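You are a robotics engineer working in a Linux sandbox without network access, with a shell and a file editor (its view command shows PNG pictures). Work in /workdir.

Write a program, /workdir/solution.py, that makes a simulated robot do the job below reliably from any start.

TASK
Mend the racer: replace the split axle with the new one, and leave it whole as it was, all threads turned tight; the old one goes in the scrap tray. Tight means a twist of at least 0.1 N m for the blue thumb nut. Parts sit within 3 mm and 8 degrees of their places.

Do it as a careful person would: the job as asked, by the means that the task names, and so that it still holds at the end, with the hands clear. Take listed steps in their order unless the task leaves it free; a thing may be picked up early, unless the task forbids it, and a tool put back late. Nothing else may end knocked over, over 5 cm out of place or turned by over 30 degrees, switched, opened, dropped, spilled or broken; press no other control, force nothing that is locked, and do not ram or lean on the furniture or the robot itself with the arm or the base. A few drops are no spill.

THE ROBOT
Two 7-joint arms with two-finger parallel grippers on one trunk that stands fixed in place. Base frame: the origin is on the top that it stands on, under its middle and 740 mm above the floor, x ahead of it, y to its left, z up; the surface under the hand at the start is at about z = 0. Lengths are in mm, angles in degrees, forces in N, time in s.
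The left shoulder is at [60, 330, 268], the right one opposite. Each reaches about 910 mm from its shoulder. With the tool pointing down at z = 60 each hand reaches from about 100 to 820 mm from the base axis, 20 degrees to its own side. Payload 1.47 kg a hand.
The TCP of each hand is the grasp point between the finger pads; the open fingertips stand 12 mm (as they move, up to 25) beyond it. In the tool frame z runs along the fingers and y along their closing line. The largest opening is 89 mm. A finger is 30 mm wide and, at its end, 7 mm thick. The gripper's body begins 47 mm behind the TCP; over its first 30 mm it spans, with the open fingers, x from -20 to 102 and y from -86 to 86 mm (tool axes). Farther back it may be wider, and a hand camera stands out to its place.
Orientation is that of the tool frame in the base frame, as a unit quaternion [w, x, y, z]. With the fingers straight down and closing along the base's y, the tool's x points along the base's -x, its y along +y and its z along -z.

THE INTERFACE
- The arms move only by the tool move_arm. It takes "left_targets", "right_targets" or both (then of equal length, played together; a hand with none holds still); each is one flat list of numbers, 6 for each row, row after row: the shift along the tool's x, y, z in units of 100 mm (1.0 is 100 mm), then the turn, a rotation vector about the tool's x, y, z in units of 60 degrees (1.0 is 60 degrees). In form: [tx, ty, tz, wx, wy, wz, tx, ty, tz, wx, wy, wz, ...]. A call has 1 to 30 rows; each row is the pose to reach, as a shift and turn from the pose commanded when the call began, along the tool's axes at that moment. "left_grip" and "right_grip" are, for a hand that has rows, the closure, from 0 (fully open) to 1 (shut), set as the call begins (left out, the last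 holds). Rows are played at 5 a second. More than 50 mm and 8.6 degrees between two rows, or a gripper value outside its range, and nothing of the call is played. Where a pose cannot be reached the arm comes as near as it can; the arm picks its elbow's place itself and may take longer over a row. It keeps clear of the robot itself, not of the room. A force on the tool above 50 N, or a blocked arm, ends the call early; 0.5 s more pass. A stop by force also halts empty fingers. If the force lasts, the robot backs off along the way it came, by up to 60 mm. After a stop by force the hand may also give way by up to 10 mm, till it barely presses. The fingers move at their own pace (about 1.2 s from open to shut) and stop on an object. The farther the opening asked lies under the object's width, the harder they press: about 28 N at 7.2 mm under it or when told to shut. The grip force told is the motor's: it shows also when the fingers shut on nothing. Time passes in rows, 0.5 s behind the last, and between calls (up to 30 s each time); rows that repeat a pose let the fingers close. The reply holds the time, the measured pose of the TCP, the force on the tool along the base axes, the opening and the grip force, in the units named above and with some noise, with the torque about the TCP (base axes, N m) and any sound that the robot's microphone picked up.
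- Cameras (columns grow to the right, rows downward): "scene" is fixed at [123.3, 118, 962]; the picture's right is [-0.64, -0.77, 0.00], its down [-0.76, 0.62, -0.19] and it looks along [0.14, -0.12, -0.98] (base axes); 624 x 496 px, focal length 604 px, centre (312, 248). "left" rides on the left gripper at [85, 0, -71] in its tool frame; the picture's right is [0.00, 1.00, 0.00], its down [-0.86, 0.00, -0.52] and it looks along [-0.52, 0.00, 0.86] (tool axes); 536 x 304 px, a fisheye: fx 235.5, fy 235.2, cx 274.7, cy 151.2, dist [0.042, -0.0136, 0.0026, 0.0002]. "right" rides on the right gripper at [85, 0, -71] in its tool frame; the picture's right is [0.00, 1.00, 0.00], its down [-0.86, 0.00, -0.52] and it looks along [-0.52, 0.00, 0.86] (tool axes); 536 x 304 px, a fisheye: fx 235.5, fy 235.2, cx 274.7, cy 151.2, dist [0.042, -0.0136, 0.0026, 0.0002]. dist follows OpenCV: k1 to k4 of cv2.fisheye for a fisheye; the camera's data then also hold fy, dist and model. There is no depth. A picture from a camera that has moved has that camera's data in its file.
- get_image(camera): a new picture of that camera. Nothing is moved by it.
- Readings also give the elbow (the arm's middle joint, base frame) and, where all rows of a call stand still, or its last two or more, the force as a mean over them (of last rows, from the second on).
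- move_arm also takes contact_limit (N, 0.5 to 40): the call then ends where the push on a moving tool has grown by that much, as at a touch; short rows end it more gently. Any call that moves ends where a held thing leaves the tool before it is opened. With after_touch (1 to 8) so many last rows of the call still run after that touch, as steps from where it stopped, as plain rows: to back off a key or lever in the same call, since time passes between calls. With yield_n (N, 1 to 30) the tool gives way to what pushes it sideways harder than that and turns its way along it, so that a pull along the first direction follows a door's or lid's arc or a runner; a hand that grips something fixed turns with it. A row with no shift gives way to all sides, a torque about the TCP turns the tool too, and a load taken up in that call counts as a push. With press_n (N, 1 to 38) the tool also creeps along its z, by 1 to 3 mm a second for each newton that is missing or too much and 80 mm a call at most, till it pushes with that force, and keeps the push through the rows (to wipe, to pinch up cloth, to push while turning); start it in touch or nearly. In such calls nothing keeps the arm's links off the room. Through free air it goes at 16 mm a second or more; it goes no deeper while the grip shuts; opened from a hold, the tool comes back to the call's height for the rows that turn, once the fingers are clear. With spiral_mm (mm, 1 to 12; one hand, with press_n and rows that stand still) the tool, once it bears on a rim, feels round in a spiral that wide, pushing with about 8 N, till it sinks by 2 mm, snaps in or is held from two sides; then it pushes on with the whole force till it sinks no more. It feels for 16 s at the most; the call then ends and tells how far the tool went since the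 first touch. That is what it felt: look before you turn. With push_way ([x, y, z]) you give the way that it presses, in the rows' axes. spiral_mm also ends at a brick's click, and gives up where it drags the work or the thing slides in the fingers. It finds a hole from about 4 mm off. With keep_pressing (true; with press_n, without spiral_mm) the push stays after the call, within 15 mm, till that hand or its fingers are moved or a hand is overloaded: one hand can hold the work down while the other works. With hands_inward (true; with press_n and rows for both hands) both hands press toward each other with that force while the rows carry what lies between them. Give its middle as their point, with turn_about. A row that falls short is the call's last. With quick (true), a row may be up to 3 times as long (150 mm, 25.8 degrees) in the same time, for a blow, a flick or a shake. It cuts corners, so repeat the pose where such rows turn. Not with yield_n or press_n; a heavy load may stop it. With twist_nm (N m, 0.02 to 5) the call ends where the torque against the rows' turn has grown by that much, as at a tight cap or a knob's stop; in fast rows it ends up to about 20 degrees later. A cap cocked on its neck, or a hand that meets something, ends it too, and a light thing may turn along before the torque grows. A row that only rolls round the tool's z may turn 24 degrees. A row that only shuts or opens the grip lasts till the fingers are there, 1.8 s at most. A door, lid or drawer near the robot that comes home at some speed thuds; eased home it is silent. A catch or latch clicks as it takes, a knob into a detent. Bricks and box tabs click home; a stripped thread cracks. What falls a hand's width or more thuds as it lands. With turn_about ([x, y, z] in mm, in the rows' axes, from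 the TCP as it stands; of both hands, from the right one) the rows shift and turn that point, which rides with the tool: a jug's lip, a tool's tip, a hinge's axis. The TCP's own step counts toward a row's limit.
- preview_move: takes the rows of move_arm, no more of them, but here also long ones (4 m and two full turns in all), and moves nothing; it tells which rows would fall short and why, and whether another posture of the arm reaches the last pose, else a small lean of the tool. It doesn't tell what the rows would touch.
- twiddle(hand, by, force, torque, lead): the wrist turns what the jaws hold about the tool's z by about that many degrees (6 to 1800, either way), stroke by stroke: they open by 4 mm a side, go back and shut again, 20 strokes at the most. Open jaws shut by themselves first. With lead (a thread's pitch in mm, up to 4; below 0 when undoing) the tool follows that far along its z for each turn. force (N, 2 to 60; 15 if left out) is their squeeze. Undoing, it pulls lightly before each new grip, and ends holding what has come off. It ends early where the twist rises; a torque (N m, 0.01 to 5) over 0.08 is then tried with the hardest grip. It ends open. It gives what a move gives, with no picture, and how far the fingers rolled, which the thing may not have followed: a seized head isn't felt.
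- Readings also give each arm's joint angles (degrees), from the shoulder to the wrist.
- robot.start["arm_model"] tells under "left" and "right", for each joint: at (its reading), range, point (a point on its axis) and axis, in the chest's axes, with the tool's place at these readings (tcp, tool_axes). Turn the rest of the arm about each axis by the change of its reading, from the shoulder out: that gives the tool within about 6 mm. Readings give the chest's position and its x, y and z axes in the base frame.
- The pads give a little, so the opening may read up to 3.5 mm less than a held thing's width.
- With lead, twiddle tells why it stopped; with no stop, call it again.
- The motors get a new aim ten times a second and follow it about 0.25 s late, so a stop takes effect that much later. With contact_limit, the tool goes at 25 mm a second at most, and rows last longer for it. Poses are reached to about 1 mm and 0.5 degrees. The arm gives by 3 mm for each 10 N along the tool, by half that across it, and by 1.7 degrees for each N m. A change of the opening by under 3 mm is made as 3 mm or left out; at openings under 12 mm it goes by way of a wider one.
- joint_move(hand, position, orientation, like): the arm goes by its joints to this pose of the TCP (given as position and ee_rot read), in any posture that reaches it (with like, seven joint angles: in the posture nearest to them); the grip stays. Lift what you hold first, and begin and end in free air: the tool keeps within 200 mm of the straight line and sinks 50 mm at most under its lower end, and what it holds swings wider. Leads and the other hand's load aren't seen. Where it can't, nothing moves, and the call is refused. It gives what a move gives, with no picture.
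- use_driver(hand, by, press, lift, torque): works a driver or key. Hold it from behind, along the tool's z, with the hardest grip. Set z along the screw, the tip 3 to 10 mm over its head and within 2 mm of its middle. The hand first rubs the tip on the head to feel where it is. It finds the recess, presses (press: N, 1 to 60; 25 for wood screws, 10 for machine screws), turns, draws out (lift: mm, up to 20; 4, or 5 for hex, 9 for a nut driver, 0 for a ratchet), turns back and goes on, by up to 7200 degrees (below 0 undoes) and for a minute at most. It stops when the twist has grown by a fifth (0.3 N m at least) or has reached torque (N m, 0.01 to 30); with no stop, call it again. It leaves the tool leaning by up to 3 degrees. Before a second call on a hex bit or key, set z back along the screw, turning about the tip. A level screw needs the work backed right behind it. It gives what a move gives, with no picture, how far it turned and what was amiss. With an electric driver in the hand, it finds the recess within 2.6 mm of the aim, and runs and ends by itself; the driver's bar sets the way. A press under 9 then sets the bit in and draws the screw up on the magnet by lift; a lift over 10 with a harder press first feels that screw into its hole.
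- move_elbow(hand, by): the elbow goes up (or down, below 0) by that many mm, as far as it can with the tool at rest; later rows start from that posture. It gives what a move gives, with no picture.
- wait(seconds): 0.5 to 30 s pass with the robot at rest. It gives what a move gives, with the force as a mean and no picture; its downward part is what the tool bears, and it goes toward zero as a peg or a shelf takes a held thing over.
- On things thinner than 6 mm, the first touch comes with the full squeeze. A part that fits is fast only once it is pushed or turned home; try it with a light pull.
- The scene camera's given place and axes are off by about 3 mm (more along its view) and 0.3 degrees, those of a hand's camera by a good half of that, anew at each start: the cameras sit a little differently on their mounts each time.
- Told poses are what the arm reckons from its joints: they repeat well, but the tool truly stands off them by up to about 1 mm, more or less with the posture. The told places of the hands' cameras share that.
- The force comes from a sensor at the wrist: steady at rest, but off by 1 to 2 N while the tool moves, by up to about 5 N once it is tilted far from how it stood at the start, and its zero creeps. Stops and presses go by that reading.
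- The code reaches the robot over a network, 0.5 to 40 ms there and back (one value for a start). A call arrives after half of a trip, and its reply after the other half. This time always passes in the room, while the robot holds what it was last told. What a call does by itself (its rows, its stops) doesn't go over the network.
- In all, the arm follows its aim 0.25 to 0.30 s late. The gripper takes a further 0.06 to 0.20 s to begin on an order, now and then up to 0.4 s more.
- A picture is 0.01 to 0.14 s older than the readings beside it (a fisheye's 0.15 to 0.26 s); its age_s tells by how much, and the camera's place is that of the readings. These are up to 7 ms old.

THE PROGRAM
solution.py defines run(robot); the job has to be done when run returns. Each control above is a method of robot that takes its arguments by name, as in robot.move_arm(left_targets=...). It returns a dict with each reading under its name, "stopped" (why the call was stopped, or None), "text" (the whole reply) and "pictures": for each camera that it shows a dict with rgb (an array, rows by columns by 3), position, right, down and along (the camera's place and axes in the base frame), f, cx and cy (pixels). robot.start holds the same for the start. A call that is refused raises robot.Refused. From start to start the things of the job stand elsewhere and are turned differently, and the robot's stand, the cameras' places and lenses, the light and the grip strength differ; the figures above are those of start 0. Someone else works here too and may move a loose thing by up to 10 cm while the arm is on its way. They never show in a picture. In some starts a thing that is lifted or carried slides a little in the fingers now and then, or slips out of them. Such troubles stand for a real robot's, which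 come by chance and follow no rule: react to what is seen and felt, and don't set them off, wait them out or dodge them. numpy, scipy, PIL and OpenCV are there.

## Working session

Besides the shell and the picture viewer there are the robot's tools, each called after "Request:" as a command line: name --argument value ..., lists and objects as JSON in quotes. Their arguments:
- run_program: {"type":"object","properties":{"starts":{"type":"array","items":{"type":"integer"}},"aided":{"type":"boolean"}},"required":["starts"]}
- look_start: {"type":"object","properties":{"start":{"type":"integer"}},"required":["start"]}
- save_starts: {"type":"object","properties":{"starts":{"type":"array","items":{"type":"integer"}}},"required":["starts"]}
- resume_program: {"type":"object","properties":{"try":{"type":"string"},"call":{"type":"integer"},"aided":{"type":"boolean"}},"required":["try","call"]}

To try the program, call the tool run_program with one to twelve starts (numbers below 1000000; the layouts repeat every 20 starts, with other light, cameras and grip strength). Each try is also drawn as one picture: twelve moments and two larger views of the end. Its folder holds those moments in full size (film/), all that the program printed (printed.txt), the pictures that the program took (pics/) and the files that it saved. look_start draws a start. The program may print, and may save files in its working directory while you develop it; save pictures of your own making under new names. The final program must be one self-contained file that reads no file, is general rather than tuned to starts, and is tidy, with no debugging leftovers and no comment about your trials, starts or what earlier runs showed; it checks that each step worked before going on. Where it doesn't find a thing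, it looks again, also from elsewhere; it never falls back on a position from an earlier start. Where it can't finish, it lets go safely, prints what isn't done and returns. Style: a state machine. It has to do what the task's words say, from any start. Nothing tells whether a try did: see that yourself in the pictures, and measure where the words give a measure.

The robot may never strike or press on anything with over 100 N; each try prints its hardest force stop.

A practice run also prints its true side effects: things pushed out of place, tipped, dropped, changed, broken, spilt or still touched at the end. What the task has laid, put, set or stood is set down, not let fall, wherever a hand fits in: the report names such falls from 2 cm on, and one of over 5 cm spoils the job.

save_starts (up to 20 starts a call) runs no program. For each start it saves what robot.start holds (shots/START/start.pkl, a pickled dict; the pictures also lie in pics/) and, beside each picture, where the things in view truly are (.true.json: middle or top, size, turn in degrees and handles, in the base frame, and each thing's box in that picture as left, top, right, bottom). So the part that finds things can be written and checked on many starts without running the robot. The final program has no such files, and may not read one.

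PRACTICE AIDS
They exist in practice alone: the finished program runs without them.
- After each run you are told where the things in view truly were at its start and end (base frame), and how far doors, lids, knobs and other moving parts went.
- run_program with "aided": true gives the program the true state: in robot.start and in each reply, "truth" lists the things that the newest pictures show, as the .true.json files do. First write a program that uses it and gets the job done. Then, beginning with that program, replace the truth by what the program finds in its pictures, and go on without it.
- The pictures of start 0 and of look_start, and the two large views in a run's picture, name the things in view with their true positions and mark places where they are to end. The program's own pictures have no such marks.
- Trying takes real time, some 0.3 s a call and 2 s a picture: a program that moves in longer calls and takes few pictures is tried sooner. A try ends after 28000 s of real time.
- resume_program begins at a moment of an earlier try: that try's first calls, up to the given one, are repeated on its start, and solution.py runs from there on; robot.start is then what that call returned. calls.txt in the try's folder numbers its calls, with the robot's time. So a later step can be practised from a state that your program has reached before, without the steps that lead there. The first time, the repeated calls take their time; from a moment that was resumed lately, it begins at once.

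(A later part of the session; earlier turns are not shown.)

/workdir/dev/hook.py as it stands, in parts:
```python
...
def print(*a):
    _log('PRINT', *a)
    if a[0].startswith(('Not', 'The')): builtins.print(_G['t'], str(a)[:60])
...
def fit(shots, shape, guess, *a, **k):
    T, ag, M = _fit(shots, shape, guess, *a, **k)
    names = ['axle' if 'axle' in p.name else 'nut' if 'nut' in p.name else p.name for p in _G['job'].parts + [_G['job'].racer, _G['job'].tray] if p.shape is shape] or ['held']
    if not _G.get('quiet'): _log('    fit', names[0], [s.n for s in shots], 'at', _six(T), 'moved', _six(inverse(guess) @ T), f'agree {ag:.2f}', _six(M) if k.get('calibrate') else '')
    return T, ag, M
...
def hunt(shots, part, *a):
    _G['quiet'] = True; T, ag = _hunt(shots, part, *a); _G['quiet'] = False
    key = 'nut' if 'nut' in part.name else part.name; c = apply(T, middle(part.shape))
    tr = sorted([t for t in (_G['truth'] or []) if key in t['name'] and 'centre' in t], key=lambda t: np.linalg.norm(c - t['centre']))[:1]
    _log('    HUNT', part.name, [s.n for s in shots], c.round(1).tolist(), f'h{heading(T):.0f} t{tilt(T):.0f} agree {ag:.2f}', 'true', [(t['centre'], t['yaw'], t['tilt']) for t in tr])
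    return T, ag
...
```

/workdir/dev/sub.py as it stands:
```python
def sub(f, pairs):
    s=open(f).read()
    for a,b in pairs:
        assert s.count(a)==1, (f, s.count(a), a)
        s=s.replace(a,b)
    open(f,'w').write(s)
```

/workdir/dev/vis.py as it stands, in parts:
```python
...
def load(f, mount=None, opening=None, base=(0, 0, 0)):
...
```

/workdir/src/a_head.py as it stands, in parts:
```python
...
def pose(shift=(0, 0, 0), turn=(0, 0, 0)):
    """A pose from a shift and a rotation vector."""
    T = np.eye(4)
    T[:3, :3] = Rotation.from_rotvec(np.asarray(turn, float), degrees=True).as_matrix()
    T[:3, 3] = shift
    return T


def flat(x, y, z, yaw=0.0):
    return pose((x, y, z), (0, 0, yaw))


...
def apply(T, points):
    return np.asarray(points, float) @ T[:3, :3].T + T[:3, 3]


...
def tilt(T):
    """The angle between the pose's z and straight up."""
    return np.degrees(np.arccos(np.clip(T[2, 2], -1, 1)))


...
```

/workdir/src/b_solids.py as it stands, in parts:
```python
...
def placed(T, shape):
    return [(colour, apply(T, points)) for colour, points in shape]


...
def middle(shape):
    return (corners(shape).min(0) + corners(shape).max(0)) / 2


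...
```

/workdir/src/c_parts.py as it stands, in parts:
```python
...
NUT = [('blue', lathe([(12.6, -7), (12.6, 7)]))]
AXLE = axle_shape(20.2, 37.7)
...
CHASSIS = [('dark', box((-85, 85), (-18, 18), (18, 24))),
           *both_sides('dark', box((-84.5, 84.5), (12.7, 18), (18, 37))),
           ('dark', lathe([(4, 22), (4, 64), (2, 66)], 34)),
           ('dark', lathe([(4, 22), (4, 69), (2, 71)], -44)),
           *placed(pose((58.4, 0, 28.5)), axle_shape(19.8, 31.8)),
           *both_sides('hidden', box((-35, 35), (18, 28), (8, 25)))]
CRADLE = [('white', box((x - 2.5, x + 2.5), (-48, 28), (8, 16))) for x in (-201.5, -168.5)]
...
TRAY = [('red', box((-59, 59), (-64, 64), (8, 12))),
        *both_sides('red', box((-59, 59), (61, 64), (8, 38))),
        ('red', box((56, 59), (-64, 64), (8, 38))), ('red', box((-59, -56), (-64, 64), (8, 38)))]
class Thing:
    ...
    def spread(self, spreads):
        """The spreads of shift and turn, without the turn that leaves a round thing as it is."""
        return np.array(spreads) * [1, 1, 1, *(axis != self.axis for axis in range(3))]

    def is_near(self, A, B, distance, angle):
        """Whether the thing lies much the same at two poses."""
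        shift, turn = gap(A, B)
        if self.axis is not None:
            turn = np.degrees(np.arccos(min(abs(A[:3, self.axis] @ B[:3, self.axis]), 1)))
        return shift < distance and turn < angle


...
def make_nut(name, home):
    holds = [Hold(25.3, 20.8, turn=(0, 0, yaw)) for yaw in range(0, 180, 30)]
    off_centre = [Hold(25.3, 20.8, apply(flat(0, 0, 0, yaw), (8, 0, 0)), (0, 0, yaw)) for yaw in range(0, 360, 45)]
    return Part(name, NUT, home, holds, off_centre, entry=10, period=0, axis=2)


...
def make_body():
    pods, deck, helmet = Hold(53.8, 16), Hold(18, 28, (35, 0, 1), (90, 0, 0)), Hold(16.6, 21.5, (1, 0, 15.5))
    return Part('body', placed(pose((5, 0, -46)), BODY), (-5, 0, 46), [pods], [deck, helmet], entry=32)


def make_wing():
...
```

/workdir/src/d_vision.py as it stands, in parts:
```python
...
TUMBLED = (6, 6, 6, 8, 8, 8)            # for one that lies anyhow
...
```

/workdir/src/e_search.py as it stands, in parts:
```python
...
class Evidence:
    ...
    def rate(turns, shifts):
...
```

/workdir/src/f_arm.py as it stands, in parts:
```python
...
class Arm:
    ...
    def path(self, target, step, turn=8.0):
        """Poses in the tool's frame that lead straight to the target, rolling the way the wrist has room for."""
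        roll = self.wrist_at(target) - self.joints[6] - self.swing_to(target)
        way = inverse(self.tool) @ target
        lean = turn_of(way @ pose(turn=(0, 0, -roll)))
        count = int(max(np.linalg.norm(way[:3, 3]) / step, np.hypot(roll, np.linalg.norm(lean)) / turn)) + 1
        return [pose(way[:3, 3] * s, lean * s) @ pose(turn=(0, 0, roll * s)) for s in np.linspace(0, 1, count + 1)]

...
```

```bash
cd /workdir && cat src/b_solids.py src/d_vision.py src/e_search.py
```

```text
# --------------------------------------------------------------------------------------------- shapes
# A shape is a list of convex solids (colour, corner points). x points to the racer's nose, z up.

def prism(profile, ys):
    """An outline in (x, z), drawn out between two values of y."""
    return np.array([(x, y, z) for x, z in profile for y in ys], float)


def box(xs, ys, zs):
    return prism([(x, z) for x in xs for z in zs], ys)


def lathe(rings, x=0.0, sides=20):
    """A solid round an upright axis, from (radius, z) rings."""
    a = np.arange(sides) * 2 * np.pi / sides
    return np.vstack([np.c_[x + r * np.cos(a), r * np.sin(a), np.full(sides, z)] for r, z in rings])


def roller(rings):
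    """A solid round the y axis, from (radius, y) rings."""
    return lathe(rings)[:, [0, 2, 1]]


def both_sides(colour, points):
    return [(colour, points), (colour, points * (1, -1, 1))]


def placed(T, shape):
    return [(colour, apply(T, points)) for colour, points in shape]


def corners(shape):
    return np.vstack([points for _, points in shape])


def middle(shape):
    return (corners(shape).min(0) + corners(shape).max(0)) / 2


def rise_over(shape, others):
    """How far a shape must rise to pass well over the others."""
    own, other = (np.array([(solid.min(0), solid.max(0)) for _, solid in solids]) for solids in (shape, others))
    low, high = own[:, None, 0], own[:, None, 1]
    above = np.all((low < other[:, 1] + 15)[..., :2] & (high > other[:, 0] - 15)[..., :2], axis=2)
    return np.max(other[:, 1, 2] + 10 - low[..., 2], where=above, initial=-np.inf)


def clearance(shape, others, enough=10.0):
    """The least distance between two shapes, as far as it is less than enough."""
    for _, first in shape:
        low, high = first.min(0), first.max(0)
        for _, second in others:
            if np.all(second.min(0) < high + enough) and np.all(second.max(0) > low - enough):
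                sums = np.repeat(1e3 * np.eye(2), (len(first), len(second)), axis=1)
                system = np.vstack([np.vstack([first - low, low - second]).T, sums])
                enough = min(enough, nnls(system, np.array([0, 0, 0, 1e3, 1e3]), maxiter=1000)[1])
    return enough


def fingertip(opening):
    """How far the fingertips stand beyond the TCP; the fingers swing on 55 mm links."""
    return np.sqrt(55.0 ** 2 - (opening / 2 - 9.0) ** 2) - 29.7


def finger_shape(opening):
    """The fingers and their links in the tool frame, a little oversize."""
    y, z = opening / 2, fingertip(opening)
    blade = np.vstack([box((-16, 16), (y - 1, y + 8), (z + 1,)), box((-17, 17), (y - 1, y + 15), (z - 45,))])
    link = np.vstack([box((-17, 17), (y + 3, y + 28), (z - 36,)), box((-17, 17), (max(y - 5, 0), y + 62), (z - 72,))])
    return both_sides('hidden', blade) + both_sides('hidden', link)


def hand_shape(opening):
    return finger_shape(opening) + [('hidden', box((-20, 102), (-86, 86), (-77, -47))),
                                    ('hidden', box((-50, 110), (-70, 70), (-170, -77))),
                                    ('hidden', box((-70, 70), (-70, 70), (-300, -170)))]


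# --------------------------------------------------------------------------------------------- vision

BOARD_RGB = np.array([146.0, 123.0, 95.0], np.float32)
COLOURS = ['green', 'blue', 'red', 'dark', 'white', 'yellow', 'hidden']     # the most telling first
PLANAR = (6, 6, 0, 0, 0, 6)             # spreads of shift and turn for a thing that lies flat
AFLOAT = (6, 6, 6, 0, 0, 6)             # the same with its height in doubt
TUMBLED = (6, 6, 6, 8, 8, 8)            # for one that lies anyhow
MOUNT = (3, 3, 3, 0.4, 0.4, 0.4)        # and for the camera on its mount


def ramp(values, low, high):
    return np.clip((values - low) / (high - low), 0, 1)


def sample(image, pixels):
    xy = np.asarray(pixels, np.float32)
    return cv2.remap(image, xy[..., 0], xy[..., 1], cv2.INTER_LINEAR)


def paint(image, pixels, value):
    """Fill the convex hull of the pixels."""
    cv2.fillConvexPoly(image, cv2.convexHull(pixels.round().astype(np.int32)), value)


def balanced(rgb):
    """The picture with its colour cast and exposure evened out on the brown board."""
    rgb = rgb.astype(np.float32)
    r, g, b = np.moveaxis(rgb, 2, 0)
    board = (r > 60) & (r - b > 0.17 * r) & (r - b < 0.55 * r) & (g - b > 0.3 * (r - b)) & (r > g)
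    if board.sum() < 2000:
        return rgb
    return rgb * BOARD_RGB / np.median(rgb[board], axis=0)


def colour_maps(rgb):
    """For each colour of the kit, how well each pixel matches it (0 to 1)."""
    r, g, b = np.moveaxis(cv2.GaussianBlur(rgb, (0, 0), 0.6), 2, 0)
    maps = {'green': ramp((g - np.maximum(r, b)) / (g + 15), 0.05, 0.2),
            'blue': ramp((b - np.maximum(r, g)) / (b + 15), 0.18, 0.33),
            'red': ramp((r - np.maximum(g, b)) / (r + 15), 0.3, 0.48),
            'yellow': ramp((np.minimum(r, g) - b) / (r + 15), 0.28, 0.42)}
    warm = ramp((r - b) / (r + 15), 0.05, 0.2)
    grey = (1 - warm) * (1 - maps['green']) * (1 - maps['blue'])
    light = ramp((r + g + b) / 3, 65, 115)
    maps.update(white=grey * light, dark=grey * (1 - light), board=warm * (1 - maps['red']) * (1 - maps['yellow']))
    return maps


def told_camera(picture):
    T = pose(picture['position'])
    T[:3, :3] = Rotation.from_matrix(np.c_[picture['right'], picture['down'], picture['along']]).as_matrix()
    return T


class Shot:
    """One picture: its colours, its camera, and the robot's own fingers, which hide a part of it."""

    def __init__(self, picture, camera, fingers=()):
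        self.camera, self.fingers = camera, list(fingers)
        self.focal = np.array([picture['f'], picture.get('fy', picture['f'])])
        self.centre = np.array([picture['cx'], picture['cy']]) - 0.5
        self.dist = picture['dist'] if picture.get('model') == 'fisheye' else None
        self.rgb = balanced(picture['rgb'])
        self.maps = colour_maps(self.rgb)
        self.frame = np.zeros(self.rgb.shape[:2], np.float32)
        self.frame[2:-2, 2:-2] = 1
        if self.dist is not None:
            rows, columns = np.indices(self.frame.shape)
            self.frame[np.hypot(columns - self.centre[0], rows - self.centre[1]) > 1.1 * self.focal[0]] = 0
            self.frame[-20:] = 0

    def pixels(self, points, camera=None):
        q = apply(inverse(self.camera if camera is None else camera), points)
        if self.dist is None:
            return self.centre + self.focal * q[..., :2] / q[..., 2:]
        radius = np.linalg.norm(q[..., :2], axis=-1, keepdims=True) + 1e-9
        angle = np.arctan2(radius, q[..., 2:])
        bent = angle * (1 + sum(k * angle ** (2 * i + 2) for i, k in enumerate(self.dist)))
        return self.centre + self.focal * bent * q[..., :2] / radius

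    def cast(self, points, z):
        """Where the lines of sight through the points meet the level plane at z."""
        eye = self.camera[:3, 3]
        return eye[:2] + (points[:, :2] - eye[:2]) * (eye[2] - z) / np.maximum(eye[2] - points[:, 2:], 5.0)

    def first_hits(self, points, solids):
        """For each point, the number of the solid that its line of sight meets first (one more for none)."""
        eye = self.camera[:3, 3]
        depths = [np.full(len(points), 1e6) for _ in range(len(solids) + 1)]
        for i, (_, solid) in enumerate(solids):
            planes = ConvexHull(solid).equations
            slopes = (points - eye) @ planes[:, :3].T + 1e-12
            crossings = -(planes[:, :3] @ eye + planes[:, 3]) / slopes
            enter = np.where(slopes < 0, crossings, 0).max(axis=1)
            leave = np.where(slopes > 0, crossings, np.inf).min(axis=1)
            depths[i] = np.where(enter < leave, enter, np.inf)
        return np.argmin(depths, axis=0)

    def visible(self, solids=()):
        """The pixels that neither the fingers nor these solids cover."""
        seen = self.frame.copy()
        for _, solid in self.fingers + list(solids):
            paint(seen, self.pixels(solid), 0)
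        return seen


def outline(shot, solids, others):
    """Where the solids should show a change of colour: rows of solid, corner, next corner and fraction."""
    z = corners(solids)[:, 2].mean()
    marks, spots, normals = [], [], []
    for i, (colour, solid) in enumerate(solids):
        if colour in ('hidden', 'yellow'):
            continue
        shadow = shot.cast(solid, z)
        ring = cv2.convexHull(shadow.astype(np.float32), returnPoints=False)[:, 0]
        for a, b in zip(ring, np.roll(ring, -1)):
            along = shadow[b] - shadow[a]
            length = np.linalg.norm(along)
            count = int(length / 2 + 0.6)
            for fraction in (np.arange(count) + 0.5) / max(count, 1):
                marks.append((i, a, b, fraction))
                spots.append((*(shadow[a] + fraction * along), z))
                normals.append((along[1] / length, -along[0] / length, 0))
    scene = solids + list(others) + shot.fingers
    colours = np.array([colour for colour, _ in scene] + [''])
    spots, normals = np.array(spots), np.array(normals)
    inner, outer = shot.first_hits(np.vstack([spots - normals, spots + 1.2 * normals]), scene).reshape(2, -1)
    telling = (colours[outer] != colours[inner]) & (colours[outer] != 'hidden')
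    return [mark for mark, solid, tells in zip(marks, inner, telling) if tells and solid == mark[0]]


def match_edges(shot, solids, marks, reach):
    """Seek each outline point across its edge: points, normals, pixels found, and how sure each one is."""
    starts, ends = (np.array([solids[m[0]][1][m[k]] for m in marks]) for k in (1, 2))
    points = starts + np.array([m[3] for m in marks])[:, None] * (ends - starts)
    expected = shot.pixels(points)
    along = shot.pixels(points + 0.01 * (ends - starts)) - expected
    normals = np.c_[along[:, 1], -along[:, 0]] / np.linalg.norm(along, axis=1, keepdims=True)
    middles = shot.pixels(np.array([solid.mean(0) for _, solid in solids]))[[m[0] for m in marks]]
    normals *= np.sign(np.sum(normals * (expected - middles), axis=1, keepdims=True))

    offsets = np.arange(-reach - 2.5, reach + 2.6, 0.5)
    lines = expected[:, None] + offsets[:, None] * normals[:, None]
    colours = np.array([solids[m[0]][0] for m in marks])
    match = np.zeros(lines.shape[:2], np.float32)
    for colour in set(colours):
        match[colours == colour] = sample(shot.maps[colour], lines[colours == colour])
    kernel = np.r_[np.ones(5), 0, -np.ones(5)][None] / 5
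    drop = cv2.filter2D(match, -1, kernel)[:, 5:-5]
    best = np.argmax(drop - 0.15 * (offsets[5:-5] / reach) ** 2, axis=1)
    index = np.arange(len(marks))
    sure = ramp(drop[index, best], 0.15, 0.5)

    window = best[:, None] + np.arange(11)
    rgb = sample(shot.rgb, lines)[index[:, None], window]
    contrast = rgb[:, :1] - rgb[:, -1:]
    inside = np.sum((rgb - rgb[:, -1:]) * contrast, axis=2) / (np.sum(contrast ** 2, axis=2) + 1e-6)
    offset = offsets[best + 5] + 0.5 * np.sum(np.clip(inside, 0, 1) - 0.5, axis=1)
    in_view = sample(shot.frame, lines)[index[:, None], window].min(axis=1) > 0.9
    found = expected + offset[:, None] * normals
    return points[in_view], normals[in_view], found[in_view], sure[in_view]


def fit(shots, shape, guess, spread=PLANAR, others=(), calibrate=False, reaches=(12, 8, 5, 3, 2), within=2.0):
    """Move a shape from its guessed pose till its outline lies on the pictures' edges.

    spread tells how far it may shift and turn along its own axes (0: not at all). With calibrate the
    camera's mount is fitted too. Gives the pose, the share of the outline that agrees to within so many
    pixels, and the mount's change.
    """
    spreads = np.r_[spread, MOUNT if calibrate else np.zeros(6)]
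    free = np.flatnonzero(spreads)
    x = np.zeros(12)
    cameras = [shot.camera for shot in shots]
    agreement = 0.0

    def misses(x, edges):
        T, mount = guess @ pose(x[:3], x[3:6]), pose(x[6:9], x[9:])
        return np.concatenate([np.sum((shot.pixels(apply(T, own), camera @ mount) - found) * normals, axis=1)
                               for shot, camera, own, normals, found, _ in edges])

    for reach in reaches:
        T = guess @ pose(x[:3], x[3:6])
        solids, edges = placed(T, shape), []
        for shot, camera in zip(shots, cameras):
            marks = outline(shot, solids, others)
            if marks:
                points, *rest = match_edges(shot, solids, marks, reach)
                edges.append((shot, camera, apply(inverse(T), points), *rest))
        sure = np.concatenate([edge[-1] for edge in edges] + [[]])
        if sure.sum() < 8:
            return guess, 0.0, np.eye(4)
        for _ in range(4):
            miss = misses(x, edges)
            slopes = np.array([(misses(x + 0.05 * np.eye(12)[k], edges) - miss) / 0.05 for k in free]).T
            weights = sure / 3 / (1 + (miss / (0.35 * reach)) ** 2)
            normal = slopes.T @ (slopes * weights[:, None]) + np.diag(spreads[free] ** -2.0)
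            x[free] -= np.linalg.solve(normal, slopes.T @ (weights * miss) + x[free] / spreads[free] ** 2)
        agreement = float(np.mean(sure * (np.abs(misses(x, edges)) < within)))
        for shot, camera in zip(shots, cameras):
            shot.camera = camera @ pose(x[6:9], x[9:])
    return guess @ pose(x[:3], x[3:6]), agreement, pose(x[6:9], x[9:])


class Plan:
    """A shot redrawn as a square plan of the level plane at z."""

    def __init__(self, shot, centre, half, z, step):
        self.shot, self.z, self.step = shot, z, step
        self.size = 2 * int(half / step) + 1
        self.low = np.asarray(centre, float)[:2] - step * (self.size // 2)

    def place(self, rows, columns):
        return np.stack([self.low[0] + columns * self.step, self.low[1] + rows * self.step, self.z + 0 * rows], axis=-1)

    def view(self, images):
        pixels = self.shot.pixels(self.place(*np.indices((self.size, self.size))))
        return np.dstack([sample(image, pixels) for image in images])

    def cover(self, image, solids, value):
        """Paint the ground under the solids."""
        for _, solid in solids:
            paint(image, (solid[:, :2] - self.low) / self.step, value)
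        return image

    def stencil(self, solids, colours):
        """Weights that reward each colour where the solids show it, and punish it right around them."""
        painted = np.zeros((self.size, self.size), np.uint8)
        for colour, solid in sorted(solids, key=lambda item: item[1][:, 2].max()):
            cells = (self.shot.cast(solid, self.z) - self.low) / self.step
            label = colours.index(colour) + 1 if colour in colours else 255
            cv2.fillConvexPoly(painted, cv2.convexHull((cells * 16).round().astype(np.int32)), label, shift=4)
        layers, total = [], 0.0
        for label in range(1, len(colours) + 1):
            inside = (painted == label).astype(np.float32)
            around = cv2.dilate(inside, np.ones((9, 9), np.uint8)) * (painted == 0)
            weight = np.sqrt(inside.sum())
            layers.append(weight * (inside / max(inside.sum(), 1) - around / max(around.sum(), 1)))
            total += weight
        return np.dstack(layers).astype(np.float32) / np.float32(total)


def search(shot, thing, centre, half, others, allowed):
    """Allowed poses at which the thing may lie flat within a square about the centre, the likeliest first."""
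    colours = [c for c in COLOURS[:5] if c in dict(thing.shape)][:4]
    step = np.clip(thing.radius / 25, 1.5, 4.0)
    level = thing.rest + corners(thing.shape)[:, 2].mean()
    near = Plan(shot, centre, thing.radius + 10 * step, level, step)
    wide = Plan(shot, centre, thing.radius + 10 * step + half, level, step)
    visible = shot.visible(others)
    image = wide.view([shot.maps[colour] * visible for colour in colours])
    yaws = np.arange(0, max(thing.period, 1), 7.5)
    stencils = [near.stencil(placed(flat(*centre[:2], thing.rest, yaw), thing.shape), colours) for yaw in yaws]
    scores = np.array([cv2.matchTemplate(image, stencil, cv2.TM_CCORR) for stencil in stencils])
    best, found = scores.max(axis=0), []
    while len(found) < 4 and best.max() > 0.35:
        row, column = np.unravel_index(np.argmax(best), best.shape)
        x, y, _ = wide.place(row + near.size // 2, column + near.size // 2)
        guess = flat(x, y, thing.rest, yaws[np.argmax(scores[:, row, column])])
        if allowed(guess):
            T, agreement, _ = fit([shot], thing.shape, guess, thing.spread(PLANAR), others)
            found.append((best[row, column] + agreement, T))
        cv2.circle(best, (int(column), int(row)), int(thing.radius / step), 0, -1)
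    return sorted(found, key=lambda item: -item[0])


def skin(shape, random, count=240):
    """Points spread over the outside of a shape, more densely on its rarer colours: places, normals and colours."""
    hulls = [ConvexHull(solid) for _, solid in shape]
    places, normals, colours = [], [], []
    for (colour, solid), hull in zip(shape, hulls):
        faces = solid[hull.simplices]
        areas = np.linalg.norm(np.cross(faces[:, 1] - faces[:, 0], faces[:, 2] - faces[:, 0]), axis=1)
        picks = random.choice(len(faces), int(hull.area / 4), p=areas / areas.sum())
        points = np.einsum('ij,ijk->ik', random.dirichlet((1, 1, 1), len(picks)), faces[picks])
        outward = hull.equations[picks, :3]
        probes = np.c_[points + 0.5 * outward, np.ones(len(picks))]
        bare = np.all([(probes @ other.equations.T).max(axis=1) > 0 for other in hulls], axis=0)
        places.append(points[bare])
        normals.append(outward[bare])
        colours += [COLOURS.index(colour)] * bare.sum()
    odds = np.bincount(colours)[colours] ** -0.6
    picks = random.choice(len(colours), count, replace=False, p=odds / odds.sum())
    return np.vstack(places)[picks], np.vstack(normals)[picks], np.array(colours)[picks]


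class Evidence:
    """How much each pixel of a shot speaks for or against a thing of each colour, besides the known others."""

    def __init__(self, shot, others):
        self.shot = shot
        labels = np.full(shot.frame.shape, 255, np.uint8)
        for colour, solid in sorted(others, key=lambda item: item[1][:, 2].max()):
            paint(labels, shot.pixels(solid), COLOURS.index(colour))
        visible = shot.visible()
        seen = np.array([shot.maps[colour] for colour in COLOURS[:-1]])
        known = np.array([cv2.dilate(np.float32(labels == i), np.ones((3, 3))) for i in range(len(seen))])
        window = (int(100 * shot.focal[0] / shot.camera[2, 3]),) * 2
        bare_table = cv2.blur(shot.maps['white'] * visible, window) > 0.45 * cv2.blur(visible, window)
        known[COLOURS.index('white'), bare_table] = 1
        as_expected = np.minimum((seen * known).sum(axis=0), 1)
        maps = (seen * (1 - known) - (1 - seen) * (1 - 0.6 * as_expected)) * visible
        self.maps = np.array([cv2.GaussianBlur(image, (0, 0), 1.0) for image in maps])

    def at(self, points, colours):
        columns, rows = np.moveaxis(self.shot.pixels(points).round().astype(int), -1, 0)
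        return self.maps[colours, rows.clip(0, self.maps.shape[1] - 1), columns.clip(0, self.maps.shape[2] - 1)]


def hunt(shots, part, centre, half, others):
    """The pose of a part that lies anyhow in a square about the centre, and the share of its outline that agrees.

    Random poses on the patches of its main colour are bred toward a match with the shots; the best ones are fitted.
    """
    random = np.random.default_rng(0)
    places, normals, colours = skin(part.shape, random)
    places = places - middle(part.shape)
    views = [Evidence(shot, others) for shot in shots]

    def rate(turns, shifts):
        matrices = turns.as_matrix()
        points = places @ matrices.transpose(0, 2, 1) + shifts[:, None]
        scores = 0.03 * np.minimum(points[..., 2].min(axis=1), 0)
        for view in views:
            sight = np.einsum('kij,ki->kj', matrices, view.shot.camera[:3, 3] - shifts)
            facing = np.maximum(sight @ normals.T, 0) / np.linalg.norm(sight, axis=1, keepdims=True)
            scores += 4 * np.mean(facing * view.at(points, colours), axis=1) / len(views)
        return scores

    count, brood, main = 6000, 24, colours.min()
    grid = np.mgrid[-half:half:3, -half:half:3, 6:110:5].reshape(3, -1).T + (*centre[:2], 0)
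    odds = np.mean([np.maximum(view.at(grid, main), 0) for view in views], axis=0) ** 6 + 1e-9
    level = Rotation.from_euler('xz', random.integers(0, (4, 360), (count, 2)) * (90, 1), degrees=True)
    turns = Rotation.from_rotvec(random.normal(size=(count, 3)) * random.choice((0, 0.3, 1), (count, 1))) * level
    patches = grid[random.choice(len(grid), count, p=odds / odds.sum())]
    shifts = patches - turns.apply(random.choice(places[colours == main], count))
    scores = rate(turns, shifts)
    arms = 2 * np.sqrt(places.var(axis=0).sum() - places.var(axis=0))
    for size, reach in zip(np.linspace(90, 24, 12).astype(int), np.geomspace(8, 1.5, 12)):
        parents = np.argsort(-scores)[:size].repeat(brood)
        steps = random.normal(0, reach, (len(parents), 6)) * random.integers(0, 2, (len(parents), 6))
        steps[::brood] = 0
        turns, shifts = turns[parents] * Rotation.from_rotvec(steps[:, 3:] / arms), shifts[parents] + steps[:, :3]
        scores = rate(turns, shifts)
        best = np.arange(size) * brood + scores.reshape(size, brood).argmax(axis=1)
        turns, shifts, scores = turns[best], shifts[best], scores[best]

    guesses, found = [], []
    for i in np.argsort(-scores):
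        for flip in (0, 180):
            T = pose(shifts[i], turns[i].as_rotvec(degrees=True)) @ pose(turn=(flip, 0, 0)) @ pose(-middle(part.shape))
            if len(guesses) < 6 and not any(part.is_near(T, other, 8, 20) for other in guesses):
                guesses.append(T)
                T, agreement, _ = fit(shots, part.shape, T, part.spread(TUMBLED), others, reaches=(8, 5, 3, 3, 2))
                closeness = fit(shots, part.shape, T, part.spread(TUMBLED), others, reaches=(2,), within=0.5)[1]
                score = rate(Rotation.from_matrix([T[:3, :3]]), apply(T, [middle(part.shape)]))[0]
                found.append((score + agreement + 2 * closeness, T, agreement * (score > 0)))
    return max(found, key=lambda item: item[0])[1:]
```

```bash
cd /workdir && grep -h "HUNT.*nut" runs/020_start{55,62,64,65,77}/log.txt | grep ", 90)\]" | cut -c1-170; cat dev/vis.py | head -60
```

```text
    HUNT rear nut [60, 61, 62] [393.3, -266.6, 18.1] h-134 t174 agree 0.71 true [([394.0, -266.0, 21.0], -45.0, 90)]
    HUNT rear nut [63, 64, 65] [393.4, -266.6, 20.1] h16 t136 agree 0.74 true [([394.0, -266.0, 21.0], -45.0, 90)]
    HUNT rear nut [14, 15, 16] [319.8, -109.1, 138.3] h176 t119 agree 0.00 true [([284.0, -25.0, 21.0], -31.0, 90)]
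    HUNT rear nut [18, 19, 20] [284.4, -23.8, 19.3] h55 t167 agree 0.63 true [([284.0, -25.0, 21.0], -31.0, 90)]
    HUNT rear nut [21, 22, 23] [282.8, -26.5, 18.7] h60 t163 agree 0.64 true [([284.0, -25.0, 21.0], -31.0, 90)]
    HUNT rear nut [26, 27, 28] [283.2, -27.0, 19.5] h-126 t167 agree 0.67 true [([284.0, -25.0, 21.0], -31.0, 90)]
    HUNT rear nut [29, 30, 31] [284.2, -24.9, 21.2] h148 t87 agree 1.00 true [([284.0, -25.0, 21.0], -31.0, 90)]
    HUNT rear nut [110, 111, 112] [335.0, -158.5, 19.4] h-119 t168 agree 0.78 true [([334.0, -160.0, 21.0], -32.0, 90)]
    HUNT rear nut [113, 114, 115] [334.4, -159.7, 20.7] h-33 t89 agree 1.00 true [([334.0, -160.0, 21.0], -32.0, 90)]
    HUNT rear nut [118, 119, 120] [334.9, -158.6, 18.3] h57 t174 agree 0.71 true [([334.0, -160.0, 21.0], -32.0, 90)]
    HUNT rear nut [121, 122, 123] [334.7, -159.7, 20.8] h-33 t89 agree 1.00 true [([334.0, -160.0, 21.0], -32.0, 90)]
    HUNT front nut [140, 141, 142] [310.9, -75.3, 17.2] h-85 t173 agree 0.77 true [([311.0, -74.0, 21.0], 180.0, 90)]
    HUNT front nut [143, 144, 145] [311.3, -74.0, 19.2] h-84 t155 agree 0.73 true [([311.0, -74.0, 21.0], 180.0, 90)]
    HUNT front nut [180, 181, 182] [311.7, -33.3, 16.3] h-89 t173 agree 0.77 true [([312.0, -33.0, 20.0], 2.0, 90)]
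    HUNT front nut [183, 184, 185] [312.0, -32.6, 20.0] h1 t89 agree 0.99 true [([312.0, -33.0, 20.0], 2.0, 90)]
    HUNT rear nut [61, 62, 63] [376.0, -366.6, 20.1] h-59 t90 agree 1.00 true [([377.0, -367.0, 21.0], 120.0, 90)]
    HUNT rear nut [64, 65, 66] [375.5, -366.8, 19.9] h10 t135 agree 0.76 true [([377.0, -367.0, 21.0], 120.0, 90)]
    HUNT rear nut [65, 66, 67] [312.1, -323.5, 17.0] h-134 t176 agree 0.75 true [([313.0, -323.0, 20.0], 135.0, 90)]
    HUNT rear nut [68, 69, 70] [312.7, -323.4, 20.2] h7 t127 agree 0.76 true [([313.0, -323.0, 20.0], 135.0, 90)]
import pickle, sys, os
from PIL import Image
for f in ('a_head', 'b_solids', 'c_parts', 'd_vision', 'e_search'):
    p = f'/workdir/src/{f}.py'
    if os.path.exists(p): exec(compile(open(p).read(), p, 'exec'))
NOM = pose((85, 0, -71)); 
def load(f, mount=None, opening=None, base=(0, 0, 0)):
    d = pickle.load(open(f, 'rb')); pic = d['pic']
    if 'camera' in d:
        s = Shot(pic, d['camera'], d['fingers']); s.d = d; s.tool = d.get('tool'); s.truth = d.get('truth'); return s
    C = shifted(told_camera(pic), -np.array(base))
    M = pose((85, 0, -71)); M[:3, :3] = np.c_[[0, 1, 0], [-0.8557, 0, -0.5175], [-0.5175, 0, 0.8557]]
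    tool = C @ inverse(M)
    if 'pos' in d: tool = pose(d['pos']); tool[:3, :3] = d['rot']; C = tool @ M
    s = Shot(pic, C if mount is None else C @ mount, placed(tool, finger_shape(opening or d.get('open', 89)))); s.tool = tool; s.truth = d['r'].get('truth'); return s
def draw(shot, solids, others=(), scale=3, crop=True, reach=2, gamma=1.0):
    im = cv2.resize((255 * np.clip(shot.rgb / 255, 0, 1) ** gamma).astype(np.uint8), None, fx=scale, fy=scale, interpolation=cv2.INTER_CUBIC)
    m = cv2.resize((shot.visible() < 0.5).astype(np.uint8), None, fx=scale, fy=scale, interpolation=cv2.INTER_NEAREST)
    cv2.drawContours(im, cv2.findContours(m, cv2.RETR_LIST, cv2.CHAIN_APPROX_NONE)[0], -1, (255, 128, 0), 1)
    marks = outline(shot, solids, list(others)) if solids else []
    if not marks: return im
    P, N, F, S = match_edges(shot, solids, marks, reach)
    E = shot.pixels(P)
    for e, f, s in zip(E, F, S):
        ok = s > 0.5 and np.linalg.norm(e - f) < 1.5
        cv2.circle(im, tuple(((e + 0.5) * scale - 0.5).round().astype(int)), 1, (255, 255, 0) if ok else (255, 0, 255), -1)
    if crop and len(E):
        lo = np.maximum((E.min(0) - 12) * scale, 0).astype(int); hi = ((E.max(0) + 12) * scale).astype(int)
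        im = im[lo[1]:hi[1], lo[0]:hi[0]]
    return im
def sheet(ims, out='/workdir/dev/m.png', width=1800):
    rows, cur, w = [], [], 0
    for im in ims:
        if cur and w + im.shape[1] > width: rows.append(cur); cur, w = [], 0
        cur.append(im); w += im.shape[1] + 2
    rows.append(cur)
    R = []
    for r in rows:
        H = max(i.shape[0] for i in r); R.append(np.hstack([np.pad(i, ((0, H + 2 - i.shape[0]), (0, 2), (0, 0))) for i in r]))
    W = max(r.shape[1] for r in R)
    Image.fromarray(np.vstack([np.pad(r, ((0, 0), (0, W - r.shape[1]), (0, 0))) for r in R])).save(out)
def show(T): return f"({T[0,3]:.2f},{T[1,3]:.2f},{T[2,3]:.2f}) h{heading(T):.2f}"
def six(T): return np.round(np.r_[T[:3, 3], turn_of(T)], 2)
```

```bash
cd /workdir && cp -r src src_020 && python - <<'P'
import sys; sys.path.insert(0,'dev')
from sub import sub
sub('src/e_search.py', [("""    guesses, found = [], []
    for i in np.argsort(-scores):
        for flip in (0, 180):
            T = pose(shifts[i], turns[i].as_rotvec(degrees=True)) @ pose(turn=(flip, 0, 0)) @ pose(-middle(part.shape))
            if len(guesses) < 6 and not any(part.is_near(T, other, 8, 20) for other in guesses):
                guesses.append(T)
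                T, agreement, _ = fit(shots, part.shape, T, part.spread(TUMBLED), others, reaches=(8, 5, 3, 3, 2))
                closeness = fit(shots, part.shape, T, part.spread(TUMBLED), others, reaches=(2,), within=0.5)[1]
                score = rate(Rotation.from_matrix([T[:3, :3]]), apply(T, [middle(part.shape)]))[0]
                found.append((score + agreement + 2 * closeness, T, agreement * (score > 0)))
""", """    guesses, found = [], []
    for i in np.argsort(-scores):
        for flip in (0, 180):
            T = pose(shifts[i], turns[i].as_rotvec(degrees=True)) @ pose(turn=(flip, 0, 0)) @ pose(-middle(part.shape))
            if len(guesses) < 6 and not any(part.is_near(T, other, 8, 20) for other in guesses):
                guesses.append(T)
    if part.shape is NUT:       # it makes much the same patch when it stands on its rim
        guesses += [flat(*guesses[0][:3, 3], yaw) @ pose(turn=(90, 0, 0)) for yaw in range(0, 180, 30)]
    for T in guesses:
        T, agreement, _ = fit(shots, part.shape, T, part.spread(TUMBLED), others, reaches=(8, 5, 3, 3, 2))
        closeness = fit(shots, part.shape, T, part.spread(TUMBLED), others, reaches=(2,), within=0.5)[1]
        score = rate(Rotation.from_matrix([T[:3, :3]]), apply(T, [middle(part.shape)]))[0]
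        found.append((score + agreement + 2 * closeness, T, agreement * (score > 0)))
""")])
P
cat dev/fake.py | head -60; cat dev/mc.py | head -60
```

```text
# offline: which grip and lay does the planner choose for a part lying at a given pose?
import numpy as np, time
src = ''.join(open(f'/workdir/src/{f}.py').read() for f in ('a_head','b_solids','c_parts','d_vision','e_search','f_arm','g_job')); exec(src)
start = __import__('pickle').load(open('/workdir/shots/3/start.pkl', 'rb'))
class R:
    start = start
    def preview_move(self, **k): return {}
j = Job(R()); j.place_racer(flat(280, -130, 0, 90)); j.arm.tool = upright(350, -200, 115, 90); j.arm.joints = [40,-20,0,160,0,45,-45]
P = {p.name: p for p in j.parts}
def test(name, T, off):
    for p in j.parts: p.place = 'racer'
    for n in off + ['new axle']: P[n].place = 'board'; P[n].pose = None
    j.place_racer(j.racer.pose); p = j.part = P[name]; j.in_hand = None
    T = shifted(T, UP * (8 - corners(placed(T, p.shape))[:, 2].min())); p.pose = T; p.place = None
    t = time.time(); g, j.hold, j.in_hand = j.best_grip(p, T)
    room = clearance(placed(g, hand_shape(j.hold.open)), j.obstacles(p) + p.solids())
    hs = placed(g, hand_shape(j.hold.open))
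    if room < 0.5: print('   hits', [(i, 'self' if k >= len(j.obstacles(p)) else 'other', o[0], o[1].mean(0).round().tolist()) for i, h in enumerate(hs) for k, o in enumerate(j.obstacles(p) + p.solids()) if clearance([h], [o]) < 0.3])
    tool, U = j.best_lay(flat(385, -300, p.rest, 90))
    print(f'{name} t{tilt(T):.0f}: hold {j.hold.width} lean {180 - tilt(g):.0f} z{g[2,3]:.0f} room {room:.1f} | lay lean {180 - tilt(tool):.0f} z{tool[2,3]:.0f} askew {tilt(tool @ j.in_hand):.0f} nose-up {(tool @ j.in_hand)[2,0]:.2f} yaw {heading(U):.0f} {time.time() - t:.1f}s')
top = ['front nut', 'rear nut', 'wing']
for yaw in (90, -90, 0): test('wing', flat(385, -230, 0, yaw) @ pose(turn=(180, 0, 0)), top)
test('wing', flat(385, -230, 0, 90) @ pose(turn=(180, 0, 0)) @ pose(turn=(0, -12, 0)), top)
test('wing', flat(385, -230, 0, 90) @ pose(turn=(90, 0, 0)), top)
test('wing', flat(385, -230, 0, 90) @ pose(turn=(0, -90, 0)), top)
test('wing', flat(350, -200, 0, 90), top)
test('body', flat(339, -130, 0, 88), top + ['body'])
test('body', flat(380, -130, 0, 88), top + ['body'])
test('body', flat(380, -130, 0, 88) @ pose(turn=(90, 0, 0)), top + ['body'])
test('body', flat(380, -130, 0, 88) @ pose(turn=(150, 0, 0)), top + ['body'])
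test('rear nut', flat(380, -130, 0, 88) @ pose(turn=(90, 0, 0)), top[:2])
test('rear nut', flat(430, -130, 0, 88), top[:2])
test('rear nut', flat(325, -130, 0, 88), top[:2])
test('new axle', flat(380, -330, 0, 88) @ pose(turn=(90, 0, 0)), top)
test('new axle', flat(290, -315, 0, 90), top)
test('new axle', flat(220, -295, 0, 176), top)
exec(open('/workdir/dev/fake.py').read().split("def test")[0])
rng = np.random.default_rng(1)
top = ['front nut', 'rear nut', 'wing']
for name, off in (('wing', top), ('body', top + ['body']), ('rear nut', top[:2]), ('split axle', top + ['body', 'split axle'])):
  for turn in ((0,0,0), (180,0,0), (90,0,0)):
    if name == 'split axle' and turn[0] or name == 'rear nut' and turn[0] == 180: continue
    for p in j.parts: p.place = 'racer'
    for n in off + ['new axle']: P[n].place = 'board'; P[n].pose = None
    j.place_racer(j.racer.pose); p = j.part = P[name]; j.in_hand = None
    bad = []; n = 0; ask = []
    while n < 30:
        T = flat(280 + rng.uniform(-90, 110), -130 + rng.uniform(-150, 100), 0, 90 + rng.normal(0, 30)) @ pose(turn=turn)
        T = shifted(T, UP * (8 - corners(placed(T, p.shape))[:, 2].min())); p.pose = T; p.place = None
        c = clearance(p.solids(), j.solids_but(p), 40)
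        if c < 0.5 or c > 39: continue
        n += 1
        g, j.hold, ih = j.best_grip(p, T)
        room = clearance(placed(g, hand_shape(j.hold.open)), j.obstacles(p) + p.solids())
        if room < 0.1: bad.append(round(c))
        else: ask.append(round(np.degrees(np.arccos(-righting(ih) @ ih[:3, 2] * (1 - 1e-9)))))
    print(name, turn, 'no grip', len(bad), sorted(bad), 'askew', sorted(ask)[::3])
```

```bash
cd /workdir && cat > dev/rim.py <<'P'
import sys, re, time; sys.path.insert(0, '/workdir/dev')
from vis import *
import glob
def others_of(d, name):
    out = []
    shapes = {'front nut': NUT, 'rear nut': NUT, 'wing': make_wing().shape, 'body': make_body().shape, 'split axle': AXLE, 'new axle': AXLE, 'scrap tray': TRAY, 'racer': CHASSIS + CRADLE}
    for n, (T, place) in d['things'].items():
        if n != name and T is not None: out += placed(T, shapes[n])
    return out
for run in sorted(glob.glob('/workdir/runs/0[12][890]_start*')):
    for l in open(run + '/log.txt'):
        m = re.match(r"\s+HUNT (\w+ nut) (\[\d.*?\]) (\[.*?\]) h(\S+) t(\S+) agree (\S+) true (.*)", l)
        if not m or not eval(m[7]): continue
        tr = eval(m[7])[0]; c = np.array(eval(m[3]))
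        if np.linalg.norm(c - tr[0]) > 20: continue
        if tr[2] in (0, 180) and np.random.default_rng(len(l) + int(c[0])).random() > 0.25: continue
        shots = [load(f'{run}/s{n:03d}.pkl') for n in eval(m[2])]
        nut = make_nut(m[1], (0, 0, 0)); t = time.time()
        T, ag = hunt(shots, nut, c, 140 if shots[0].tool[2, 3] > 180 else 36, others_of(shots[0].d, m[1]))
        print(run[-11:], m[2], 'true', tr[0], tr[2], '| was t', m[5], m[6], f'| now t{tilt(T):.0f} a{ag:.2f} err {np.linalg.norm(T[:3,3] - tr[0]):.1f} {time.time() - t:.1f}s')
P
python dev/rim.py
```

```text
Traceback (most recent call last):
  File "/workdir/dev/rim.py", line 11, in <module>
    for l in open(run + '/log.txt'):
             ~~~~^^^^^^^^^^^^^^^^^^
FileNotFoundError: [Errno 2] No such file or directory: '/workdir/runs/010_start1/log.txt'
```

```bash
cd /workdir && sed -i "s#glob.glob('/workdir/runs/0\[12\]\[890\]_start\*')#glob.glob('/workdir/runs/01[89]_start*') + glob.glob('/workdir/runs/020_start*')#" dev/rim.py && python dev/rim.py
```

```text
018_start16 [57, 58, 59] true [374.0, -60.0, 15.0] 0 | was t 177 0.93 | now t172 a0.96 err 1.0 2.7s
018_start16 [62, 63, 64] true [374.0, -60.0, 15.0] 0 | was t 164 0.92 | now t166 a0.82 err 1.4 3.2s
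018_start16 [77, 78, 79] true [375.0, -61.0, 15.0] 0 | was t 163 0.91 | now t164 a0.93 err 1.3 3.0s
018_start16 [84, 85, 86] true [318.0, -82.0, 15.0] 0 | was t 172 0.92 | now t167 a0.90 err 0.5 3.0s
018_start16 [95, 96, 97] true [318.0, -82.0, 15.0] 0 | was t 171 0.99 | now t173 a0.97 err 0.7 2.8s
/018_start2 [78, 79, 80] true [196.0, -29.0, 15.0] 0 | was t 168 0.91 | now t165 a0.91 err 1.7 2.9s
/018_start2 [81, 82, 83] true [196.0, -29.0, 15.0] 0 | was t 180 0.98 | now t178 a0.98 err 0.3 2.7s
/018_start4 [125, 126, 127] true [331.0, -310.0, 15.0] 0 | was t 165 0.94 | now t163 a0.94 err 0.6 2.5s
/018_start4 [128, 129, 130] true [331.0, -310.0, 15.0] 0 | was t 178 1.00 | now t178 a1.00 err 0.6 2.4s
018_start40 [80, 81, 82] true [292.0, 127.0, 15.0] 0 | was t 172 0.96 | now t176 a0.99 err 1.2 2.6s
018_start47 [133, 134, 135] true [193.0, 71.0, 20.0] 90 | was t 168 0.69 | now t94 a1.00 err 1.2 2.6s
018_start47 [136, 137, 138] true [193.0, 71.0, 20.0] 90 | was t 92 1.00 | now t89 a1.00 err 0.5 3.1s
018_start47 [141, 142, 143] true [193.0, 71.0, 20.0] 90 | was t 172 0.71 | now t90 a0.98 err 1.1 2.5s
018_start47 [144, 145, 146] true [193.0, 71.0, 20.0] 90 | was t 92 1.00 | now t91 a1.00 err 0.3 2.8s
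018_start49 [109, 110, 111] true [248.0, 79.0, 15.0] 0 | was t 178 0.93 | now t177 a0.92 err 0.5 2.4s
/018_start9 [11, 12, 13] true [278.0, -81.0, 67.0] 29 | was t 152 1.00 | now t158 a1.00 err 0.8 2.6s
/018_start9 [14, 15, 16] true [278.0, -81.0, 67.0] 29 | was t 150 0.99 | now t150 a0.99 err 0.4 2.5s
/018_start9 [19, 20, 21] true [278.0, -81.0, 67.0] 29 | was t 152 1.00 | now t153 a1.00 err 0.6 2.5s
/018_start9 [22, 23, 24] true [278.0, -81.0, 67.0] 29 | was t 151 0.99 | now t151 a0.99 err 0.8 2.6s
/018_start9 [114, 115, 116] true [336.0, -310.0, 18.0] 14 | was t 168 1.00 | now t164 a1.00 err 0.5 2.8s
/018_start9 [117, 118, 119] true [336.0, -310.0, 18.0] 14 | was t 163 1.00 | now t163 a1.00 err 0.2 2.3s
/018_start9 [122, 123, 124] true [336.0, -310.0, 18.0] 14 | was t 163 1.00 | now t162 a1.00 err 0.6 2.6s
/018_start9 [125, 126, 127] true [336.0, -310.0, 18.0] 14 | was t 163 1.00 | now t164 a1.00 err 0.3 2.3s
019_start55 [25, 26, 27] true [391.0, -257.0, 15.0] 0 | was t 177 1.00 | now t179 a1.00 err 0.8 2.2s
019_start64 [31, 32, 33] true [337.0, -318.0, 15.0] 0 | was t 176 0.99 | now t177 a0.99 err 0.5 2.2s
019_start64 [39, 40, 41] true [337.0, -318.0, 15.0] 0 | was t 176 1.00 | now t175 a1.00 err 0.4 2.3s
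019_start66 [14, 15, 16] true [276.0, -192.0, 15.0] 0 | was t 165 0.86 | now t161 a0.84 err 2.7 2.8s
019_start66 [17, 18, 19] true [276.0, -192.0, 15.0] 0 | was t 172 0.93 | now t179 a0.94 err 1.1 2.5s
019_start66 [25, 26, 27] true [276.0, -192.0, 15.0] 0 | was t 177 1.00 | now t177 a1.00 err 1.2 2.2s
019_start68 [17, 18, 19] true [291.0, -249.0, 15.0] 180 | was t 175 0.95 | now t176 a0.96 err 0.8 2.2s
019_start68 [22, 23, 24] true [291.0, -249.0, 15.0] 180 | was t 167 0.88 | now t166 a0.88 err 1.8 2.5s
019_start79 [93, 94, 95] true [289.0, -265.0, 15.0] 0 | was t 175 1.00 | now t174 a1.00 err 0.5 2.7s
019_start79 [96, 97, 98] true [289.0, -265.0, 15.0] 0 | was t 178 0.99 | now t178 a0.99 err 0.7 2.3s
019_start79 [107, 108, 109] true [311.0, -172.0, 15.0] 0 | was t 172 1.00 | now t172 a1.00 err 1.5 2.7s
020_start55 [60, 61, 62] true [394.0, -266.0, 21.0] 90 | was t 174 0.71 | now t90 a0.98 err 0.5 2.4s
020_start55 [63, 64, 65] true [394.0, -266.0, 21.0] 90 | was t 136 0.74 | now t90 a1.00 err 0.6 2.7s
020_start55 [100, 101, 102] true [249.0, 116.0, 15.0] 0 | was t 165 0.92 | now t162 a0.97 err 1.9 2.5s
020_start55 [103, 104, 105] true [249.0, 116.0, 15.0] 0 | was t 175 0.98 | now t176 a0.98 err 0.9 2.4s
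020_start61 [67, 68, 69] true [234.0, -132.0, 74.0] 37 | was t 147 0.96 | now t151 a0.97 err 1.1 2.5s
020_start61 [70, 71, 72] true [234.0, -132.0, 74.0] 37 | was t 146 0.97 | now t145 a0.97 err 0.5 2.5s
020_start61 [75, 76, 77] true [234.0, -132.0, 74.0] 37 | was t 173 0.96 | now t174 a0.96 err 2.1 2.4s
020_start61 [78, 79, 80] true [234.0, -132.0, 74.0] 37 | was t 146 0.97 | now t145 a0.97 err 0.5 2.6s
020_start62 [18, 19, 20] true [284.0, -25.0, 21.0] 90 | was t 167 0.63 | now t89 a0.92 err 1.3 2.4s
020_start62 [21, 22, 23] true [284.0, -25.0, 21.0] 90 | was t 163 0.64 | now t88 a1.00 err 0.2 2.8s
020_start62 [26, 27, 28] true [284.0, -25.0, 21.0] 90 | was t 167 0.67 | now t86 a0.98 err 0.9 2.4s
020_start62 [29, 30, 31] true [284.0, -25.0, 21.0] 90 | was t 87 1.00 | now t88 a1.00 err 0.3 2.7s
020_start62 [110, 111, 112] true [334.0, -160.0, 21.0] 90 | was t 168 0.78 | now t89 a0.99 err 0.8 2.6s
020_start62 [113, 114, 115] true [334.0, -160.0, 21.0] 90 | was t 89 1.00 | now t89 a1.00 err 0.6 3.0s
020_start62 [118, 119, 120] true [334.0, -160.0, 21.0] 90 | was t 174 0.71 | now t92 a1.00 err 0.8 2.6s
020_start62 [121, 122, 123] true [334.0, -160.0, 21.0] 90 | was t 89 1.00 | now t89 a0.99 err 0.8 2.7s
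020_start62 [135, 136, 137] true [335.0, -159.0, 15.0] 180 | was t 176 1.00 | now t177 a1.00 err 0.4 2.6s
020_start64 [11, 12, 13] true [224.0, -10.0, 60.0] 10 | was t 160 0.99 | now t167 a0.99 err 1.1 2.9s
020_start64 [14, 15, 16] true [224.0, -10.0, 60.0] 10 | was t 168 0.99 | now t168 a0.98 err 0.7 2.3s
020_start64 [19, 20, 21] true [224.0, -10.0, 60.0] 10 | was t 157 0.97 | now t166 a0.99 err 0.6 2.8s
020_start64 [22, 23, 24] true [224.0, -10.0, 60.0] 10 | was t 167 0.99 | now t167 a1.00 err 0.5 2.2s
020_start64 [114, 115, 116] true [180.0, 5.0, 15.0] 180 | was t 173 0.82 | now t168 a0.85 err 1.0 2.5s
020_start64 [125, 126, 127] true [180.0, 5.0, 15.0] 180 | was t 177 0.94 | now t177 a0.94 err 0.6 2.3s
020_start64 [140, 141, 142] true [311.0, -74.0, 21.0] 90 | was t 173 0.77 | now t88 a1.00 err 1.3 2.4s
020_start64 [143, 144, 145] true [311.0, -74.0, 21.0] 90 | was t 155 0.73 | now t89 a1.00 err 0.7 2.7s
020_start64 [158, 159, 160] true [306.0, -77.0, 15.0] 180 | was t 163 0.91 | now t171 a0.96 err 0.7 2.4s
020_start64 [169, 170, 171] true [306.0, -77.0, 15.0] 180 | was t 175 0.98 | now t176 a1.00 err 0.9 2.3s
020_start64 [180, 181, 182] true [312.0, -33.0, 20.0] 90 | was t 173 0.77 | now t88 a0.98 err 1.2 2.3s
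020_start64 [183, 184, 185] true [312.0, -33.0, 20.0] 90 | was t 89 0.99 | now t90 a0.99 err 0.5 2.8s
020_start64 [197, 198, 199] true [313.0, -31.0, 15.0] 0 | was t 177 0.99 | now t177 a0.99 err 0.2 2.5s
020_start65 [61, 62, 63] true [377.0, -367.0, 21.0] 90 | was t 90 1.00 | now t90 a1.00 err 1.5 2.8s
020_start65 [64, 65, 66] true [377.0, -367.0, 21.0] 90 | was t 135 0.76 | now t91 a1.00 err 1.6 3.1s
020_start68 [11, 12, 13] true [251.0, 113.0, 15.0] 0 | was t 167 0.91 | now t164 a0.90 err 2.4 3.1s
020_start68 [19, 20, 21] true [251.0, 113.0, 15.0] 0 | was t 163 0.85 | now t165 a0.84 err 2.9 2.9s
020_start74 [11, 12, 13] true [199.0, 74.0, 15.0] 0 | was t 171 0.93 | now t162 a0.90 err 1.8 2.9s
020_start74 [19, 20, 21] true [199.0, 74.0, 15.0] 0 | was t 165 0.89 | now t167 a0.90 err 1.5 2.6s
020_start77 [65, 66, 67] true [313.0, -323.0, 20.0] 90 | was t 176 0.75 | now t91 a1.00 err 0.2 2.7s
020_start77 [68, 69, 70] true [313.0, -323.0, 20.0] 90 | was t 127 0.76 | now t90 a0.96 err 0.3 3.0s
020_start77 [79, 80, 81] true [315.0, -319.0, 15.0] 180 | was t 166 0.92 | now t165 a0.92 err 1.3 2.7s
020_start77 [82, 83, 84] true [315.0, -319.0, 15.0] 180 | was t 176 1.00 | now t177 a1.00 err 0.6 2.5s
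```

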